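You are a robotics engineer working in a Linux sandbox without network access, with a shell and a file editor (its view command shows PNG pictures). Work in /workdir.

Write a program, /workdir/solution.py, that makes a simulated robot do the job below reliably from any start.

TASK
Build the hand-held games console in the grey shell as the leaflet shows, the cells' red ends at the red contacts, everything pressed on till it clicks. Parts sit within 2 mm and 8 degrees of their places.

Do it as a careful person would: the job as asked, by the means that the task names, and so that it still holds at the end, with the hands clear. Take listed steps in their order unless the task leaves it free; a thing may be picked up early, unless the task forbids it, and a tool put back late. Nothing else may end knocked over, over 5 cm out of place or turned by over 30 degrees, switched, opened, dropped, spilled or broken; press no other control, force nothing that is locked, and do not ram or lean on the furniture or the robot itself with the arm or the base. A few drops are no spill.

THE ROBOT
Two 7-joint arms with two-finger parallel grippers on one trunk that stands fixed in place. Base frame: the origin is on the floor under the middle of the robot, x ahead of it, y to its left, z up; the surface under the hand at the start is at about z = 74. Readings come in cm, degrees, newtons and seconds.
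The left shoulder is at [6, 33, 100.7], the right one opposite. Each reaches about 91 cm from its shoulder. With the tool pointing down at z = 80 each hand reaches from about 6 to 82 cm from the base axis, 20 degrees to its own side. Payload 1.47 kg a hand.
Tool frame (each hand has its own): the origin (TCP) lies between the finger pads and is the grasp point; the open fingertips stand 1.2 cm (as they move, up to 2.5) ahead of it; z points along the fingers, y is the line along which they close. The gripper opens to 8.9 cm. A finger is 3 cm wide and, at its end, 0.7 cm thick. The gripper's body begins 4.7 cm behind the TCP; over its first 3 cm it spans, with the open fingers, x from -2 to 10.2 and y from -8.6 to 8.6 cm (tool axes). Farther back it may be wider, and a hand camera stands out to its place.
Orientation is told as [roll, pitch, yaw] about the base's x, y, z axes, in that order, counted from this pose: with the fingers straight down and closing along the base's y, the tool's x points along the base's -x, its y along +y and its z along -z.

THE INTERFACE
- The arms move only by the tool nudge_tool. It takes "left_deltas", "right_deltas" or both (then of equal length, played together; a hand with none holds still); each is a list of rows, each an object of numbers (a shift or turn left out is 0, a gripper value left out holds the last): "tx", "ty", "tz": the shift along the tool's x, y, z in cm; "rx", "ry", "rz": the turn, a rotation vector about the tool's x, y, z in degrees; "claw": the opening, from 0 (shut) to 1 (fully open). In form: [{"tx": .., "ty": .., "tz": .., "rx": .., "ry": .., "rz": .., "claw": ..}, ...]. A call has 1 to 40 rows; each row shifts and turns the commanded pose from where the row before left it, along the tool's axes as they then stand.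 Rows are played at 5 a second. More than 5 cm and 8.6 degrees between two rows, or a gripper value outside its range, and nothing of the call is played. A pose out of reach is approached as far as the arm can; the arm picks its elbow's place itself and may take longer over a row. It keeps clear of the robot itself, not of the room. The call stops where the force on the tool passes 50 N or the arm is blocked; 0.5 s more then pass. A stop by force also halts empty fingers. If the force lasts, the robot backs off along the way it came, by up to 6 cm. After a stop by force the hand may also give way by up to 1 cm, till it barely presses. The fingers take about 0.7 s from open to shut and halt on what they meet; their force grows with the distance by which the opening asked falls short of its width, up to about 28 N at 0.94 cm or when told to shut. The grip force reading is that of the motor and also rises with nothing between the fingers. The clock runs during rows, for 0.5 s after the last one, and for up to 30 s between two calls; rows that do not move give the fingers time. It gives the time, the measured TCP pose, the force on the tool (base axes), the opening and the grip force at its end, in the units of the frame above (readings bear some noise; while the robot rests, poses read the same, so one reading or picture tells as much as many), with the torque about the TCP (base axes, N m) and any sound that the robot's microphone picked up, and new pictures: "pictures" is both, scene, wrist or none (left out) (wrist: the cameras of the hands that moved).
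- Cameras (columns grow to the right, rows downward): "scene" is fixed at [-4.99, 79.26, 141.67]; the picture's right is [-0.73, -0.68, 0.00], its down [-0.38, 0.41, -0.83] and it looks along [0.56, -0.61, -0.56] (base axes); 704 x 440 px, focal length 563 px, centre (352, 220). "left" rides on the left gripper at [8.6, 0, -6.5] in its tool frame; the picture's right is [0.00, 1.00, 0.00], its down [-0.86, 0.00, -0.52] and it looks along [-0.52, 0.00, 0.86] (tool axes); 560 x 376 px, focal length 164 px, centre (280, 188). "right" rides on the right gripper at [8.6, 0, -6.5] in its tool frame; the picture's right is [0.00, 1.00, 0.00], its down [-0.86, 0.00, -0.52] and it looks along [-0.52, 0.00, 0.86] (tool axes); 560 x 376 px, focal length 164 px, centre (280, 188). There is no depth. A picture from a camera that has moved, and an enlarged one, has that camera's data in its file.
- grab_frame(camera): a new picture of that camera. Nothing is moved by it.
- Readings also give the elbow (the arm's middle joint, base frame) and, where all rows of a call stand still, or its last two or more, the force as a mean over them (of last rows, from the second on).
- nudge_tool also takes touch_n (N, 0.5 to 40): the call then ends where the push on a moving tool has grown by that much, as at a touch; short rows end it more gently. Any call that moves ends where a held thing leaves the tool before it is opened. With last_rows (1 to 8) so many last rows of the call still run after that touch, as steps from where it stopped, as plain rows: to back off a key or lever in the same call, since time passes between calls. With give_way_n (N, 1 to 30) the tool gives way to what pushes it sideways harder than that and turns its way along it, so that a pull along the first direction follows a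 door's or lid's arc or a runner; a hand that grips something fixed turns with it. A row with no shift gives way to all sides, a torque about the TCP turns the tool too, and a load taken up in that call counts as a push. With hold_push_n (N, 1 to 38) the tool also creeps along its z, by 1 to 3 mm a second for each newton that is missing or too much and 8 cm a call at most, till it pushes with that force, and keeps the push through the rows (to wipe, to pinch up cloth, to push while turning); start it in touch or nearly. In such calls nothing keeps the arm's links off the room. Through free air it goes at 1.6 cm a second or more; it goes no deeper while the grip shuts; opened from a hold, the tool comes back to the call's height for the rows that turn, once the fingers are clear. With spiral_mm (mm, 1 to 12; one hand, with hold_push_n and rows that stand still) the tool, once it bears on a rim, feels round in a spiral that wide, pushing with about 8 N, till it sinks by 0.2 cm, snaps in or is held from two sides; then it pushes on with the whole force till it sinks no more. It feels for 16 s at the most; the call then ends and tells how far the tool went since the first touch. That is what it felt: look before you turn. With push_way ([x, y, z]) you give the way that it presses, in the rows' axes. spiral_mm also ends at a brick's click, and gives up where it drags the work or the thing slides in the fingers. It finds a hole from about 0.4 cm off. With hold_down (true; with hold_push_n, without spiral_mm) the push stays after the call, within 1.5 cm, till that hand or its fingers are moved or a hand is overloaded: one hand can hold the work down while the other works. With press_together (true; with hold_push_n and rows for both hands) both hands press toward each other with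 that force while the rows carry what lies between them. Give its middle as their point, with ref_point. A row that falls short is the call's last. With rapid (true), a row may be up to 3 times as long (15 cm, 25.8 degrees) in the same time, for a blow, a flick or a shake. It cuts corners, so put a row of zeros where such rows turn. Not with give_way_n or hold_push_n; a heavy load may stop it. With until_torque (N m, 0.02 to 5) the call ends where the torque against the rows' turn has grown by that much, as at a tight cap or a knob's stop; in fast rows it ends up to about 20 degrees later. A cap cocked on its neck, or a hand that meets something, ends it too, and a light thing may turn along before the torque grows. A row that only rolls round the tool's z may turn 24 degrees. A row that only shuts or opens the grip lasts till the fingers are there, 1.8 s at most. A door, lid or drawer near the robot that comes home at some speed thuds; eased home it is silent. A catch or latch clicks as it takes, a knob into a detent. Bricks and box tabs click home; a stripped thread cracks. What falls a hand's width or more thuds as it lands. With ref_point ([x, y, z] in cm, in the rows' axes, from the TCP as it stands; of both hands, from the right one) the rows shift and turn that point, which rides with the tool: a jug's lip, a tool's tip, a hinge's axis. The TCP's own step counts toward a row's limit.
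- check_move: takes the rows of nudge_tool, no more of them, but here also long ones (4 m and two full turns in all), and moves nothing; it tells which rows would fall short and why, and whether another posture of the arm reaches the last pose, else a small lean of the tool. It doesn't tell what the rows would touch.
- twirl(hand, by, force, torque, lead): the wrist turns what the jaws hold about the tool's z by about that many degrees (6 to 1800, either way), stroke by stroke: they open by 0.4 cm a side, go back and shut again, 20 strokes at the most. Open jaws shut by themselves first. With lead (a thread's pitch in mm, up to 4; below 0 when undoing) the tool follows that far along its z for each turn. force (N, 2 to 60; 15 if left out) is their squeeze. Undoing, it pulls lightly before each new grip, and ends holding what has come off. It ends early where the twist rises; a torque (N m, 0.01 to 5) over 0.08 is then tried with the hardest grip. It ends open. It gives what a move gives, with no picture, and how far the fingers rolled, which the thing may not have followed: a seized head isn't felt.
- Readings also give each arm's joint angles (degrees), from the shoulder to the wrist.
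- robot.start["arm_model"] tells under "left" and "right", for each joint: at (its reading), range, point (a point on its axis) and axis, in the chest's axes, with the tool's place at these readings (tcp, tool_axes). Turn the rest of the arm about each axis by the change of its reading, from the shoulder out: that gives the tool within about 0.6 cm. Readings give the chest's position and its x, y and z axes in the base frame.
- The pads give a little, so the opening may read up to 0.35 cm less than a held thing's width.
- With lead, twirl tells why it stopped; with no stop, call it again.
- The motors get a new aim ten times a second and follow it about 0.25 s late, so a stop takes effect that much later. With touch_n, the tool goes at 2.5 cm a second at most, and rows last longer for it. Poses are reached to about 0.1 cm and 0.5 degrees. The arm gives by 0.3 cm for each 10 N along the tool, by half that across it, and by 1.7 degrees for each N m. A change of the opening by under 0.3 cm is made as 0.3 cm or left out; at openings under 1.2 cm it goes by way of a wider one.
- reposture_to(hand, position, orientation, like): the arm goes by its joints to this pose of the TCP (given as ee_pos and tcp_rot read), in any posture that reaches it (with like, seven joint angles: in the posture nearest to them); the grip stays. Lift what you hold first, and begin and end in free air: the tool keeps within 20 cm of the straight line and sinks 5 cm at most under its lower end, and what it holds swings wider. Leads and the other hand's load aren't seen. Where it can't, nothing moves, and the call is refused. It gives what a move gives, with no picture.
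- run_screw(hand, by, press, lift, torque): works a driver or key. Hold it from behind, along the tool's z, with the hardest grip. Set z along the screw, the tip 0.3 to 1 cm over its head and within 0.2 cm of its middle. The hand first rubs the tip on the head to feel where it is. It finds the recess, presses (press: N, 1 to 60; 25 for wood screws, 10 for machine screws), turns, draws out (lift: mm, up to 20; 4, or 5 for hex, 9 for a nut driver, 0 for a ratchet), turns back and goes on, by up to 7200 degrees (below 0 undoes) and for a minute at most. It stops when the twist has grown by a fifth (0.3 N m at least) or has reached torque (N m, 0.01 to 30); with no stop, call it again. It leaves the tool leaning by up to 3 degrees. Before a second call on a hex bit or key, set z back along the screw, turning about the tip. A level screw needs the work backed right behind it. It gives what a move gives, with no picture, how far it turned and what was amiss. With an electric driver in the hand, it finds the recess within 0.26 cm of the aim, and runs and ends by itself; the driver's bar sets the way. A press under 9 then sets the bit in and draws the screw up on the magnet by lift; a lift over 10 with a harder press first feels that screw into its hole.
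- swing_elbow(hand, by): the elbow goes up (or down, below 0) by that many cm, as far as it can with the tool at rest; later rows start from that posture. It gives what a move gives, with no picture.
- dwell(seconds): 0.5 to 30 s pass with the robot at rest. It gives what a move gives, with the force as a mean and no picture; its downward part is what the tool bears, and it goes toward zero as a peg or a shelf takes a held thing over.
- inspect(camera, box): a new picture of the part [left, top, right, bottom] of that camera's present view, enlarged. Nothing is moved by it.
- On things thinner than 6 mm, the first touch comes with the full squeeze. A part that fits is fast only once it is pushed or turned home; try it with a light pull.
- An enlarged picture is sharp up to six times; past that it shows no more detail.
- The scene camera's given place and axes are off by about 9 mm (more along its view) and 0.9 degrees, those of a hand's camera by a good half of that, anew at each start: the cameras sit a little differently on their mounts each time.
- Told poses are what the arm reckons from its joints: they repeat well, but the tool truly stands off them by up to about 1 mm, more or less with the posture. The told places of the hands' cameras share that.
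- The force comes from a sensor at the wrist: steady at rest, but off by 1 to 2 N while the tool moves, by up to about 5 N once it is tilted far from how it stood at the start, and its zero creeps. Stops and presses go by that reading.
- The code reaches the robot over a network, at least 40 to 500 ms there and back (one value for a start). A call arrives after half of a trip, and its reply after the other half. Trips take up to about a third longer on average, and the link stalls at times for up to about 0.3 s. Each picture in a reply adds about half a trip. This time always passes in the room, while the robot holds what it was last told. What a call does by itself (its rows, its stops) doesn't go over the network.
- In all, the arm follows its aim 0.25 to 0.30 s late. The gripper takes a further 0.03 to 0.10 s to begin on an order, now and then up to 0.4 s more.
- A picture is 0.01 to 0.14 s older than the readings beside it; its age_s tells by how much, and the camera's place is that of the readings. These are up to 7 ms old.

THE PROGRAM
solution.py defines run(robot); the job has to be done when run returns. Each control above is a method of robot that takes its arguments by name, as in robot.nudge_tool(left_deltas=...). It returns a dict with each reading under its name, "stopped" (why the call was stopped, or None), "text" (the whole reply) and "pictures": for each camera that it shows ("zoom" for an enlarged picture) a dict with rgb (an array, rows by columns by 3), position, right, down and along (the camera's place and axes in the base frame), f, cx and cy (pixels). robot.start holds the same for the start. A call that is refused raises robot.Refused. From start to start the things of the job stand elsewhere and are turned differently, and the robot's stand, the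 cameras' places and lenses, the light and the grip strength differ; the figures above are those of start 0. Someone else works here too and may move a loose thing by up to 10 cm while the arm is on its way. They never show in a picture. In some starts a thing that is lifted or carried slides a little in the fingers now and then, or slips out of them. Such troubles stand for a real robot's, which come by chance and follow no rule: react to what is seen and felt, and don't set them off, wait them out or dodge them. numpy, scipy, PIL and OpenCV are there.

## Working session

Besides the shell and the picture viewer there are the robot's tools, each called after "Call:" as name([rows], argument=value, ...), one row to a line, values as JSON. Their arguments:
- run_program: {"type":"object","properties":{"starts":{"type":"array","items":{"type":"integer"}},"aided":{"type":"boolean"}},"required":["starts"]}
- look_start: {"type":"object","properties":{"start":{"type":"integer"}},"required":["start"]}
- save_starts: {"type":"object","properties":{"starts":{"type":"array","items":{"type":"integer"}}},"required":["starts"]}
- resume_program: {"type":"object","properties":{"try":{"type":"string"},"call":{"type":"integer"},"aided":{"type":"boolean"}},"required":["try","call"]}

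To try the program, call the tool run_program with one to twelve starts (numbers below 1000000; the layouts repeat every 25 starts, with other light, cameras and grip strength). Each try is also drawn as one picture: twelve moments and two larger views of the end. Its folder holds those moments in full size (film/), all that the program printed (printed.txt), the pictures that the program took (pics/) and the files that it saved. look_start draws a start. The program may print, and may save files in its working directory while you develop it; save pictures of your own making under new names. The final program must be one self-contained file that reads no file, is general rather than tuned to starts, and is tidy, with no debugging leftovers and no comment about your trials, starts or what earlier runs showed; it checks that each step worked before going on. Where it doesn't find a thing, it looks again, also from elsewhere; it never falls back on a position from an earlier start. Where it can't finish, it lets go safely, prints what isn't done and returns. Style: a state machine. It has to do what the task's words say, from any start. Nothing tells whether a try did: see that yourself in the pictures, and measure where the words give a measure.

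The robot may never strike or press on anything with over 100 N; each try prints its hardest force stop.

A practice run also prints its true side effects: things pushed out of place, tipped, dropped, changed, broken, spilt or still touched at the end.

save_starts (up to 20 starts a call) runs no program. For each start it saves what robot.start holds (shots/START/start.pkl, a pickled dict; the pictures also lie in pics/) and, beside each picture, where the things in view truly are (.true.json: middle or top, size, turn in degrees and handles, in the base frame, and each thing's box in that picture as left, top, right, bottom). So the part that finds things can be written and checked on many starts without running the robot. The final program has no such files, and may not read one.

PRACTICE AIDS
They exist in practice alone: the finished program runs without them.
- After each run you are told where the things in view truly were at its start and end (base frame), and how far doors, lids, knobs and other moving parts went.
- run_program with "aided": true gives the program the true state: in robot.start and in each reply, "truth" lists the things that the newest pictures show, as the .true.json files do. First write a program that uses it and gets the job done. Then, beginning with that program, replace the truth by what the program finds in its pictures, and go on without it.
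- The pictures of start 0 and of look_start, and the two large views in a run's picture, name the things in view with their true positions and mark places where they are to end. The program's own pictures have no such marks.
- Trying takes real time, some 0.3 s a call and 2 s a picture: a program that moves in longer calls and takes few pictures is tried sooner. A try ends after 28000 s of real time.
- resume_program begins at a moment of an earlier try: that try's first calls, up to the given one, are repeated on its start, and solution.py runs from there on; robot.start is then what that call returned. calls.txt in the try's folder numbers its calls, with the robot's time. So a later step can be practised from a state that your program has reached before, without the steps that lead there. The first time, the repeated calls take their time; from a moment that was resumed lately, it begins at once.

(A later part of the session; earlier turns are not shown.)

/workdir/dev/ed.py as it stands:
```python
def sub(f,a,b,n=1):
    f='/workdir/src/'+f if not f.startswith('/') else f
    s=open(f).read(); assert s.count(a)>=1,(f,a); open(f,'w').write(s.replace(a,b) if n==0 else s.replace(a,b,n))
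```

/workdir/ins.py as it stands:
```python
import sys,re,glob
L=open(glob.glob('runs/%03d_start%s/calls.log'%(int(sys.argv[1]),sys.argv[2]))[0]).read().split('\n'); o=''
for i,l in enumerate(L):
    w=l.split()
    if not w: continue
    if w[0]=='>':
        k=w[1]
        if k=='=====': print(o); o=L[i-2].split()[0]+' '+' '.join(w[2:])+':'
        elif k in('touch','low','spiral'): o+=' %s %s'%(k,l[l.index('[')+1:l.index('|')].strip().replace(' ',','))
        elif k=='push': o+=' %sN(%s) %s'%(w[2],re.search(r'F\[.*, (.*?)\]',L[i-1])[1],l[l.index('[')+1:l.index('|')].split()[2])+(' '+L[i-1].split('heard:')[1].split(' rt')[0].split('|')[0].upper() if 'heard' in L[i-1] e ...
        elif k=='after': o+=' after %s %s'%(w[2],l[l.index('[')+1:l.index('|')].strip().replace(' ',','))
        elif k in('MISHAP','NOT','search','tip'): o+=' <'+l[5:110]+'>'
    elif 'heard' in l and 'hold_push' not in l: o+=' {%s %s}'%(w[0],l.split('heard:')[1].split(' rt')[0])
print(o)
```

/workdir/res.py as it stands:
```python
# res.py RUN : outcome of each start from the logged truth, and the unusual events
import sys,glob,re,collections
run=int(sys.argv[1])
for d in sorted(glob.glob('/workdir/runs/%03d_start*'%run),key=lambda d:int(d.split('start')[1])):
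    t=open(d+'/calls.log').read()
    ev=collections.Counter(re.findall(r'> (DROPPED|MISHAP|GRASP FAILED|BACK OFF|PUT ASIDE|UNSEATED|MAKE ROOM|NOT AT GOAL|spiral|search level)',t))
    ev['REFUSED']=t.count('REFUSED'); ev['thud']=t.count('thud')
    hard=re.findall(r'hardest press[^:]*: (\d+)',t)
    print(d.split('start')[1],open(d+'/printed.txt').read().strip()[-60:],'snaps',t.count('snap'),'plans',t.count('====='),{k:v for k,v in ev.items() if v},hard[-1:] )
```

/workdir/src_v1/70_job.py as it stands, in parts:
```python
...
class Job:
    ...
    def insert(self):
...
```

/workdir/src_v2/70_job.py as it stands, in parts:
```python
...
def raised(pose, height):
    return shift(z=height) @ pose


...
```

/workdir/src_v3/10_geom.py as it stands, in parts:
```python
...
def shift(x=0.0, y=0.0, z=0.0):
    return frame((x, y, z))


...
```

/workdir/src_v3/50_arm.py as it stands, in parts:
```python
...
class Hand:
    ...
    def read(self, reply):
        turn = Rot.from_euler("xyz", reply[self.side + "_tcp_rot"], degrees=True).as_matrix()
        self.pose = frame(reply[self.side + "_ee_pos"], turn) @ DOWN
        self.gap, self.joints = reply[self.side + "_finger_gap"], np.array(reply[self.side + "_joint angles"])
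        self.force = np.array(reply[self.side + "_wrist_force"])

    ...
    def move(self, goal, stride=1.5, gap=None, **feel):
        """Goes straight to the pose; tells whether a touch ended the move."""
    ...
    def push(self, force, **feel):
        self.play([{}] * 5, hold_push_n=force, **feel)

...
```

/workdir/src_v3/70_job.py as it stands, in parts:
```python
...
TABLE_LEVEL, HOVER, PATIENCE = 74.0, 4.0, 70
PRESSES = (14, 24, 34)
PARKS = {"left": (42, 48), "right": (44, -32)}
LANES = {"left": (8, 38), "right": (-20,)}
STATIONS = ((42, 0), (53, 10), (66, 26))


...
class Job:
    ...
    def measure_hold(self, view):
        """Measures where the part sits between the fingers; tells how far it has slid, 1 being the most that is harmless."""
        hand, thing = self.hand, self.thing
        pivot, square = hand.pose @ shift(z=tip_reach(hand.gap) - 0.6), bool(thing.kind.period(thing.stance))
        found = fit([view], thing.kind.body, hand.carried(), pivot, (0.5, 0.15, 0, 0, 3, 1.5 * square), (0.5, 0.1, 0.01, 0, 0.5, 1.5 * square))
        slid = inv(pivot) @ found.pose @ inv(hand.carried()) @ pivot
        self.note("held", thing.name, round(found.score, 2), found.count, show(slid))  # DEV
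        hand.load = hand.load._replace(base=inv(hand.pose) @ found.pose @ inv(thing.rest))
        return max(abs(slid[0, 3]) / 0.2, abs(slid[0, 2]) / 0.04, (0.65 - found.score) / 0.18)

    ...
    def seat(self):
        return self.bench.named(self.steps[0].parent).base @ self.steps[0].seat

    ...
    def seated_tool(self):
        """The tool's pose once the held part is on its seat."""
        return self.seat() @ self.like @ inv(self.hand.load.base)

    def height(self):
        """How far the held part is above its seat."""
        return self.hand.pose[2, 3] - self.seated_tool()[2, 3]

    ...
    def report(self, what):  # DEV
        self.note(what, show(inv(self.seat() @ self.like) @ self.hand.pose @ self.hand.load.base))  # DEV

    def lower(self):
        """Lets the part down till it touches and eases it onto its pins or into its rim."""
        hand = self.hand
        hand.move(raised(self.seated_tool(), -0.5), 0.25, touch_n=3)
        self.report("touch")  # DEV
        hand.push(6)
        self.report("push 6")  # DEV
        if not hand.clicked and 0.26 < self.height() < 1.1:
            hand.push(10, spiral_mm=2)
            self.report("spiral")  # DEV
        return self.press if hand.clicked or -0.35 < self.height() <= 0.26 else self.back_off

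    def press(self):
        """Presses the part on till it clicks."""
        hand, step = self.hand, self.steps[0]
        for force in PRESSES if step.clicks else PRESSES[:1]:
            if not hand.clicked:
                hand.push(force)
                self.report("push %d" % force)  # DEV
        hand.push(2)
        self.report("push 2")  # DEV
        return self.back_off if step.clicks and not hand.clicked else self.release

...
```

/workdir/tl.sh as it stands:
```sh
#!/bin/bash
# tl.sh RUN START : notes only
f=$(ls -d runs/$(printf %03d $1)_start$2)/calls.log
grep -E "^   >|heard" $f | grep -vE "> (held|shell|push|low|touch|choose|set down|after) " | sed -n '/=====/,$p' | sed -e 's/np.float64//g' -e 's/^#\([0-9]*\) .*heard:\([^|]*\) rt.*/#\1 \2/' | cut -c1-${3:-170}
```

```bash
cd /workdir; python - <<'E'
import sys; sys.path.insert(0,'dev')
from ed import sub
f='70_job.py'
s=open('src/'+f).read()
a=s.index('    def lower(self):'); b=s.index('    def press(self):')
s=s[:a]+'''    def lower(self):
        """Lets the part down. While it stands on its pins or rim, it is set down anew a little to each side, and at last eased round."""
        hand = self.hand
        for probe, aside in enumerate(PROBES):
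            aim = self.seated_tool() @ aside
            if probe:
                hand.move(raised(aim, self.height() + 0.9), 0.3)
            hand.move(raised(aim, -0.5), 0.25, touch_n=3)
            self.report("probe" if probe else "touch")  # DEV
            hand.push(6)
            self.report("push 6")  # DEV
            if hand.clicked or not CAUGHT < self.height() < 1.1:
                break
        else:
            hand.push(10, spiral_mm=3)
            self.report("spiral")  # DEV
        return self.press if hand.clicked or -0.35 < self.height() <= CAUGHT else self.back_off

'''+s[b:]
open('src/'+f,'w').write(s)
sub(f,"PRESSES = (14, 24, 34)\n","""PRESSES = (14, 24, 34)
CAUGHT = 0.26           # a part that stops higher than this above its seat hasn't found its way in
SAG = 0.05              # a held part hangs a little low, so it shows this much too near the camera
PROBES = [np.eye(4)] + [shift(0.15 * math.cos(a), 0.15 * math.sin(a)) for a in np.radians([0, 120, 240, 60, 300, 180])]
""")
sub(f,"return self.seat() @ self.like @ inv(self.hand.load.base)","return self.seat() @ self.like @ inv(self.hand.load.base) @ shift(x=SAG)")
sub(f,"(0.65 - found.score) / 0.18)","(0.65 - found.score) / 0.21)")
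E
sed -i "s/|spiral|search level/|spiral|probe|search level/" res.py; sed -i "s/('touch','low','spiral')/('touch','low','spiral','probe')/" ins.py; ./mk.sh dev/full.py
```

```text
(no output)
```

Call:
run_program(starts=[15,16,17,40])

```text
start 15: the program ran to its end; ended at 678 s after 412 calls; force stops 0; side effects: none; picture: runs/021_start15/film.png
truly, at the start (base frame, cm): grey console shell middle [64.7, 13.1, 75.4], turned -87.0 degrees; green main board middle [82.1, 34.6, 74.4], turned -50.0 degrees; white key board middle [66.3, 47.3, 75.3], turned 127.0 degrees; purple key board middle [52.8, 6.4, 75.3], turned 55.0 degrees; teal lithium cell middle [63.7, 36.3, 75.3], turned -124.0 degrees; teal lithium cell middle [44.0, 37.4, 74.9], turned 147.0 degrees; blue computer module middle [39.1, 0.6, 74.7], turned 3.0 degrees; black direction pad middle [73.9, 12.7, 74.9], turned -151.0 degrees; red button middle [74.1, 5.3, 74.7], turned -33.0 degrees; yellow button middle [47.5, -12.7, 74.7], turned 145.0 degrees; orange grip cover middle [76.2, 50.7, 75.0], turned 169.0 degrees; cream grip cover middle [53.6, -4.6, 75.0], turned -9.0 degrees; black screen cover middle [68.8, -15.3, 75.0], turned -77.0 degrees; grey thumb cap middle [53.0, 36.2, 74.8], turned -14.0 degrees; grey thumb cap middle [46.9, 15.2, 74.8], turned -17.0 degrees; cream cell rest middle [62.4, 34.5, 74.5], turned -124.0 degrees
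truly, at the end (base frame, cm): grey console shell middle [29.5, 3.9, 75.4], turned -90.0 degrees; green main board middle [31.2, 3.9, 76.7], turned -90.0 degrees; white key board middle [29.4, 12.4, 77.6], turned -90.0 degrees; purple key board middle [29.5, -4.6, 77.6], turned -90.0 degrees; teal lithium cell middle [29.4, 12.4, 75.2], turned -89.0 degrees; teal lithium cell middle [29.5, -4.6, 75.2], turned -90.0 degrees; blue computer module middle [31.2, 3.9, 77.2], turned -90.0 degrees; black direction pad middle [27.8, 12.4, 77.7], turned -179.0 degrees; red button middle [28.8, -5.5, 77.7], turned -15.0 degrees; yellow button middle [27.4, -3.7, 77.7], turned -8.0 degrees; orange grip cover middle [29.4, 12.4, 77.3], turned -90.0 degrees; cream grip cover middle [29.5, -4.6, 77.3], turned -90.0 degrees; black screen cover middle [31.2, 3.9, 77.3], turned -90.0 degrees; grey thumb cap middle [31.7, -4.6, 79.1], turned -74.0 degrees; grey thumb cap middle [31.6, 12.4, 79.1], turned -32.0 degrees; cream cell rest middle [62.5, 34.5, 74.5], turned -124.0 degrees
The console is built.

start 16: the program ran to its end; ended at 887 s after 511 calls; force stops 0; side effects: none; picture: runs/021_start16/film.png
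truly, at the start (base frame, cm): grey console shell middle [66.4, 11.6, 75.4], turned -93.0 degrees; green main board middle [76.7, 23.4, 74.4], turned 92.0 degrees; white key board middle [70.5, 39.5, 75.3], turned -55.0 degrees; purple key board middle [87.6, -18.1, 75.3], turned 42.0 degrees; teal lithium cell middle [60.9, 48.2, 74.9], turned -96.0 degrees; teal lithium cell middle [55.7, 28.7, 75.3], turned -86.0 degrees; blue computer module middle [70.0, -23.1, 74.7], turned 64.0 degrees; black direction pad middle [48.7, 19.1, 74.9], turned -57.0 degrees; red button middle [54.8, 10.5, 74.7], turned 20.0 degrees; yellow button middle [47.9, 12.8, 74.7], turned -75.0 degrees; orange grip cover middle [37.7, 22.6, 75.0], turned -161.0 degrees; cream grip cover middle [60.3, -22.9, 75.0], turned -153.0 degrees; black screen cover middle [67.9, -8.2, 75.0], turned 2.0 degrees; grey thumb cap middle [52.4, -7.2, 74.8], turned 107.0 degrees; grey thumb cap middle [35.8, -6.9, 74.8], turned -2.0 degrees; cream cell rest middle [55.5, 30.9, 74.5], turned -86.0 degrees
truly, at the end (base frame, cm): grey console shell middle [43.3, 4.1, 75.4], turned -10.0 degrees; green main board middle [43.7, 5.7, 76.7], turned -10.0 degrees; white key board middle [35.0, 5.5, 77.6], turned -10.0 degrees; purple key board middle [51.7, 2.6, 77.6], turned -10.0 degrees; teal lithium cell middle [51.7, 2.6, 75.2], turned -11.0 degrees; teal lithium cell middle [35.0, 5.6, 75.2], turned -10.0 degrees; blue computer module middle [43.7, 5.7, 77.2], turned -10.0 degrees; black direction pad middle [34.7, 3.9, 77.7], turned -100.0 degrees; red button middle [52.4, 1.7, 77.7], turned -90.0 degrees; yellow button middle [50.4, 0.7, 77.7], turned -102.0 degrees; orange grip cover middle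 [35.0, 5.6, 77.3], turned -10.0 degrees; cream grip cover middle [51.7, 2.6, 77.3], turned -10.0 degrees; black screen cover middle [43.6, 5.7, 77.3], turned -10.0 degrees; grey thumb cap middle [52.1, 4.7, 79.1], turned 111.0 degrees; grey thumb cap middle [35.4, 7.7, 79.1], turned 3.0 degrees; cream cell rest middle [55.5, 30.8, 74.5], turned -86.0 degrees
The console is built.

start 17: the program ran to its end; ended at 675 s after 421 calls; force stops 0; side effects: none; picture: runs/021_start17/film.png
truly, at the start (base frame, cm): grey console shell middle [74.7, 11.9, 75.4], turned 166.0 degrees; green main board middle [73.8, 33.4, 74.4], turned -74.0 degrees; white key board middle [61.3, 27.9, 75.3], turned 78.0 degrees; purple key board middle [71.4, -19.5, 75.3], turned -143.0 degrees; teal lithium cell middle [53.7, 45.0, 74.9], turned -141.0 degrees; teal lithium cell middle [73.6, 44.0, 74.9], turned 29.0 degrees; blue computer module middle [54.0, -3.8, 74.7], turned -63.0 degrees; black direction pad middle [63.2, 49.9, 74.9], turned 176.0 degrees; red button middle [63.6, -19.4, 74.7], turned 129.0 degrees; yellow button middle [63.7, 1.3, 74.7], turned -23.0 degrees; orange grip cover middle [84.4, 42.9, 75.0], turned 14.0 degrees; cream grip cover middle [75.7, -29.8, 75.0], turned -112.0 degrees; black screen cover middle [74.0, -4.1, 75.0], turned -166.0 degrees; grey thumb cap middle [48.7, 22.1, 74.8], turned -42.0 degrees; grey thumb cap middle [51.7, 5.3, 74.8], turned -164.0 degrees; cream cell rest middle [63.8, 37.0, 74.5], turned -90.0 degrees
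truly, at the end (base frame, cm): grey console shell middle [43.0, 4.7, 75.4], turned 89.0 degrees; green main board middle [41.3, 4.7, 76.7], turned 89.0 degrees; white key board middle [42.9, -3.8, 77.6], turned 89.0 degrees; purple key board middle [43.1, 13.2, 77.6], turned 89.0 degrees; teal lithium cell middle [42.9, -3.8, 75.2], turned 90.0 degrees; teal lithium cell middle [43.2, 13.2, 75.2], turned 89.0 degrees; blue computer module middle [41.3, 4.7, 77.2], turned 89.0 degrees; black direction pad middle [44.5, -3.8, 77.7], turned 89.0 degrees; red button middle [43.8, 14.1, 77.7], turned -26.0 degrees; yellow button middle [45.2, 12.3, 77.7], turned -15.0 degrees; orange grip cover middle [42.9, -3.8, 77.3], turned 89.0 degrees; cream grip cover middle [43.2, 13.2, 77.3], turned 89.0 degrees; black screen cover middle [41.3, 4.7, 77.3], turned -91.0 degrees; grey thumb cap middle [40.9, 13.2, 79.1], turned -147.0 degrees; grey thumb cap middle [40.7, -3.8, 79.1], turned -165.0 degrees; cream cell rest middle [63.8, 37.0, 74.5], turned -90.0 degrees
The console is built.

start 40: the program ran to its end; ended at 683 s after 433 calls; force stops 0; side effects: none; picture: runs/021_start40/film.png
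truly, at the start (base frame, cm): grey console shell middle [64.7, 13.1, 75.4], turned -87.0 degrees; green main board middle [82.1, 34.6, 74.4], turned -50.0 degrees; white key board middle [66.3, 47.3, 75.3], turned 127.0 degrees; purple key board middle [52.8, 6.4, 75.3], turned 55.0 degrees; teal lithium cell middle [63.7, 36.3, 75.3], turned -124.0 degrees; teal lithium cell middle [44.0, 37.4, 74.9], turned 147.0 degrees; blue computer module middle [39.1, 0.6, 74.7], turned 3.0 degrees; black direction pad middle [73.9, 12.7, 74.9], turned -151.0 degrees; red button middle [74.1, 5.3, 74.7], turned -33.0 degrees; yellow button middle [47.5, -12.7, 74.7], turned 145.0 degrees; orange grip cover middle [76.2, 50.7, 75.0], turned 169.0 degrees; cream grip cover middle [53.6, -4.6, 75.0], turned -9.0 degrees; black screen cover middle [68.8, -15.3, 75.0], turned -77.0 degrees; grey thumb cap middle [53.0, 36.2, 74.8], turned -14.0 degrees; grey thumb cap middle [46.9, 15.2, 74.8], turned -17.0 degrees; cream cell rest middle [62.4, 34.5, 74.5], turned -124.0 degrees
truly, at the end (base frame, cm): grey console shell middle [30.0, 3.6, 75.4], turned -89.0 degrees; green main board middle [31.7, 3.6, 76.7], turned -89.0 degrees; white key board middle [29.9, 12.1, 77.6], turned -89.0 degrees; purple key board middle [30.1, -4.9, 77.6], turned -89.0 degrees; teal lithium cell middle [29.9, 12.1, 75.2], turned -89.0 degrees; teal lithium cell middle [30.2, -4.9, 75.2], turned -88.0 degrees; blue computer module middle [31.7, 3.6, 77.2], turned -89.0 degrees; black direction pad middle [28.3, 12.1, 77.7], turned -89.0 degrees; red button middle [29.4, -5.8, 77.7], turned -2.0 degrees; yellow button middle [28.0, -4.0, 77.7], turned 114.0 degrees; orange grip cover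 middle [29.9, 12.1, 77.3], turned -88.0 degrees; cream grip cover middle [30.2, -4.9, 77.3], turned -89.0 degrees; black screen cover middle [31.7, 3.6, 77.3], turned -89.0 degrees; grey thumb cap middle [32.3, -4.9, 79.1], turned -73.0 degrees; grey thumb cap middle [32.1, 12.1, 79.1], turned -31.0 degrees; cream cell rest middle [62.4, 34.5, 74.5], turned -124.0 degrees
The console is built.
```

```bash
cd /workdir; python res.py 21; python dev/bias.py 21; for s in 15 16 17 40; do python ins.py 21 $s | grep probe | cut -c1-420; done; ./tl.sh 21 16 110 | grep -v "weight\|snap" | grep -B2 -A3 "DROPPED\|search level\|FAILED\|ASIDE\|MISHAP" | head -50
```

```text
15 The console is built. snaps 11 plans 20 {} []
16 The console is built. snaps 11 plans 23 {'PUT ASIDE': 3, 'probe': 15, 'spiral': 2, 'BACK OFF': 2} []
17 The console is built. snaps 11 plans 20 {'probe': 2, 'search level': 1} []
40 The console is built. snaps 11 plans 22 {'DROPPED': 1, 'search level': 1, 'probe': 2, 'thud': 1} []
main board       4 tool [-0.03 -0.03] sd [0.03 0.06] shell [-0.03  0.05] z 0.01 spirals 0
computer module  4 tool [ 0.09 -0.05] sd [0.05 0.07] shell [0.09 0.05] z -0.00 spirals 0
white key        4 tool [ 0.02 -0.  ] sd [0.09 0.02] shell [ 0.02 -0.02] z 0.03 spirals 0
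purple key       4 tool [-0.03  0.02] sd [0.07 0.02] shell [ 0.   -0.06] z -0.01 spirals 0
yellow button    4 tool [-0.    0.08] sd [0.09 0.06] shell [ 0.07 -0.01] z 0.01 spirals 0
red button       4 tool [-0.02  0.02] sd [0.06 0.05] shell [ 0.05 -0.03] z 0.02 spirals 0
direction pad    4 tool [-0.04  0.03] sd [0.03 0.1 ] shell [-0.   -0.01] z 0.02 spirals 0
orange grip      4 tool [0.12 0.  ] sd [0.09 0.09] shell [0.07 0.08] z -0.01 spirals 0
cream grip       4 tool [0.03 0.03] sd [0.07 0.04] shell [0.03 0.05] z 0.01 spirals 0
screen cover     4 tool [0.03 0.05] sd [0.08 0.07] shell [0.01 0.01] z -0.01 spirals 0
left thumb       4 tool [0.06 0.02] sd [0.04 0.04] shell [0.02 0.04] z 0.02 spirals 0
right thumb      4 tool [-0.05  0.02] sd [0.06 0.07] shell [0.06 0.02] z 0.01 spirals 0
#306 direction pad seat left 0.7: touch 0.03,-0.01,0.60 6N(5.9) 0.61 probe 0.20,0.05,0.62 6N(5.8) 0.60 probe -0.02,-0.10,0.62 6N(5.9) 0.61 probe 0.05,0.16,0.62 6N(5.5) 0.60 probe 0.14,-0.12,0.60 6N(6.1) 0.60 probe 0.13,0.17,0.60 6N(5.9) 0.59 probe -0.11,0.02,0.56 6N(5.8) 0.56 spiral -0.31,0.20,0.55 touch 0.02,-0.02,0.60 6N(5.9) 0.60 probe 0.23,0.02,0.60 6N(5.7) 0.59 probe -0.02,-0.06,0.60 6N(5.9) 0.60 probe -0.01,0.2
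> direction pad seat right 0.8: touch 0.06,0.05,0.60 6N(6.0) 0.59 probe -0.08,0.21,0.60 6N(5.0) 0.60 probe 0.13,0.02,0.61 6N(5.2) 0.60 probe -0.20,-0.02,0.57 6N(6.5) 0.13 14N(14.1) 0.11 24N(23.9) -0.01  SNAP 2N(2.6) 0.01
#249 direction pad seat left 1.0: touch 0.06,-0.01,0.51 6N(5.0) 0.53 probe -0.05,0.16,0.59 6N(4.6) 0.61 probe 0.13,-0.01,0.48 6N(6.1) 0.10 14N(14.2) 0.09 24N(24.1) -0.03  SNAP 2N(2.8) 0.01
> direction pad seat left 0.7: touch -0.01,0.01,0.53 6N(3.9) 0.53 probe 0.21,0.06,0.62 6N(6.1) 0.61 probe -0.02,-0.13,0.55 6N(9.9) 0.11 14N(12.3) 0.10 24N(26.5) -0.00  SNAP 2N(2.6) 0.01
   > ===== direction pad seat left 0.8
   > relocate pad [('u', 0.79, 0.5), ('u', 0.79, 0.5), ('u', 0.8, 0.5)] [0.01 0.01 -0.00 | 0.0 0.0 -0.0]
   > PUT ASIDE [46.00 14.00 74.00 | 0.0 0.0 90.0]
   > ===== direction pad seat left 0.7
   > relocate pad [('u', 0.8, 0.5), ('u', 0.8, 0.5), ('u', 0.79, 0.5)] [0.04 -0.04 -0.00 | 0.0 0.0 -1.3]
   > PUT ASIDE [44.00 14.00 74.00 | 0.0 0.0 90.0]
   > ===== direction pad seat left 0.7
   > relocate pad [('u', 0.8, 0.5), ('u', 0.8, 0.5), ('u', 0.79, 0.5)] [0.01 -0.08 -0.00 | 0.0 0.0 -90.4]
   > probe [0.20 0.05 0.62 | 0.2 -0.1 0.1]
--
   > spiral [-0.31 -0.26 0.53 | -0.2 -0.3 0.6]
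   > BACK OFF
   > PUT ASIDE [42.00 -2.00 74.00 | 0.0 0.0 60.0]
   > ===== direction pad seat right 0.7
   > relocate pad [('u', 0.85, 0.63), ('u', 0.85, 0.62), ('u', 0.88, 0.75)] [0.06 0.06 0.00 | 0.0 -0.0 -40.2]
   > ===== direction pad seat right 0.8
```

```bash
cd /workdir && ls && wc -l src/* && cat mk.sh fin.py
```

```text
__pycache__
cal006.pkl
dev
dims.py
dims2.py
elb.py
fallback_v2.py
fallback_v3.py
fin.py
ins.py
lay.py
lib.py
mk.sh
mont.py
ortho.py
pics
poses006.pkl
poses006b.pkl
rectv.py
res.py
runs
shots
showshots.py
sift.py
sl.sh
solution.py
src
src_v1
src_v2
src_v3
start0
t.py
t2.py
t3.py
tl.sh
v
   10 src/00_head.py
   42 src/10_geom.py
   96 src/20_body.py
  147 src/30_parts.py
  133 src/40_fit.py
  200 src/45_find.py
  223 src/50_arm.py
  191 src/60_bench.py
  219 src/65_plan.py
  523 src/70_job.py
 1784 total
#!/bin/bash
cd /workdir; cat src/[0-8]*.py dev/log.py $1 > solution.py; python -m py_compile solution.py
import glob,re
s=''.join(open(f).read() for f in sorted(glob.glob('/workdir/src/[0-8]*.py')))
s='\n'.join(l for l in s.split('\n') if not l.endswith('# DEV'))
s=re.sub(r'\n\n\n(?=    )','\n\n',s)
s=s.rstrip('\n')+'\n\n\ndef run(robot):\n    Job(robot).run()\n'
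open('/workdir/solution.py','w').write(s); compile(s,'solution.py','exec'); print(len(s.split('\n')),'lines')
```

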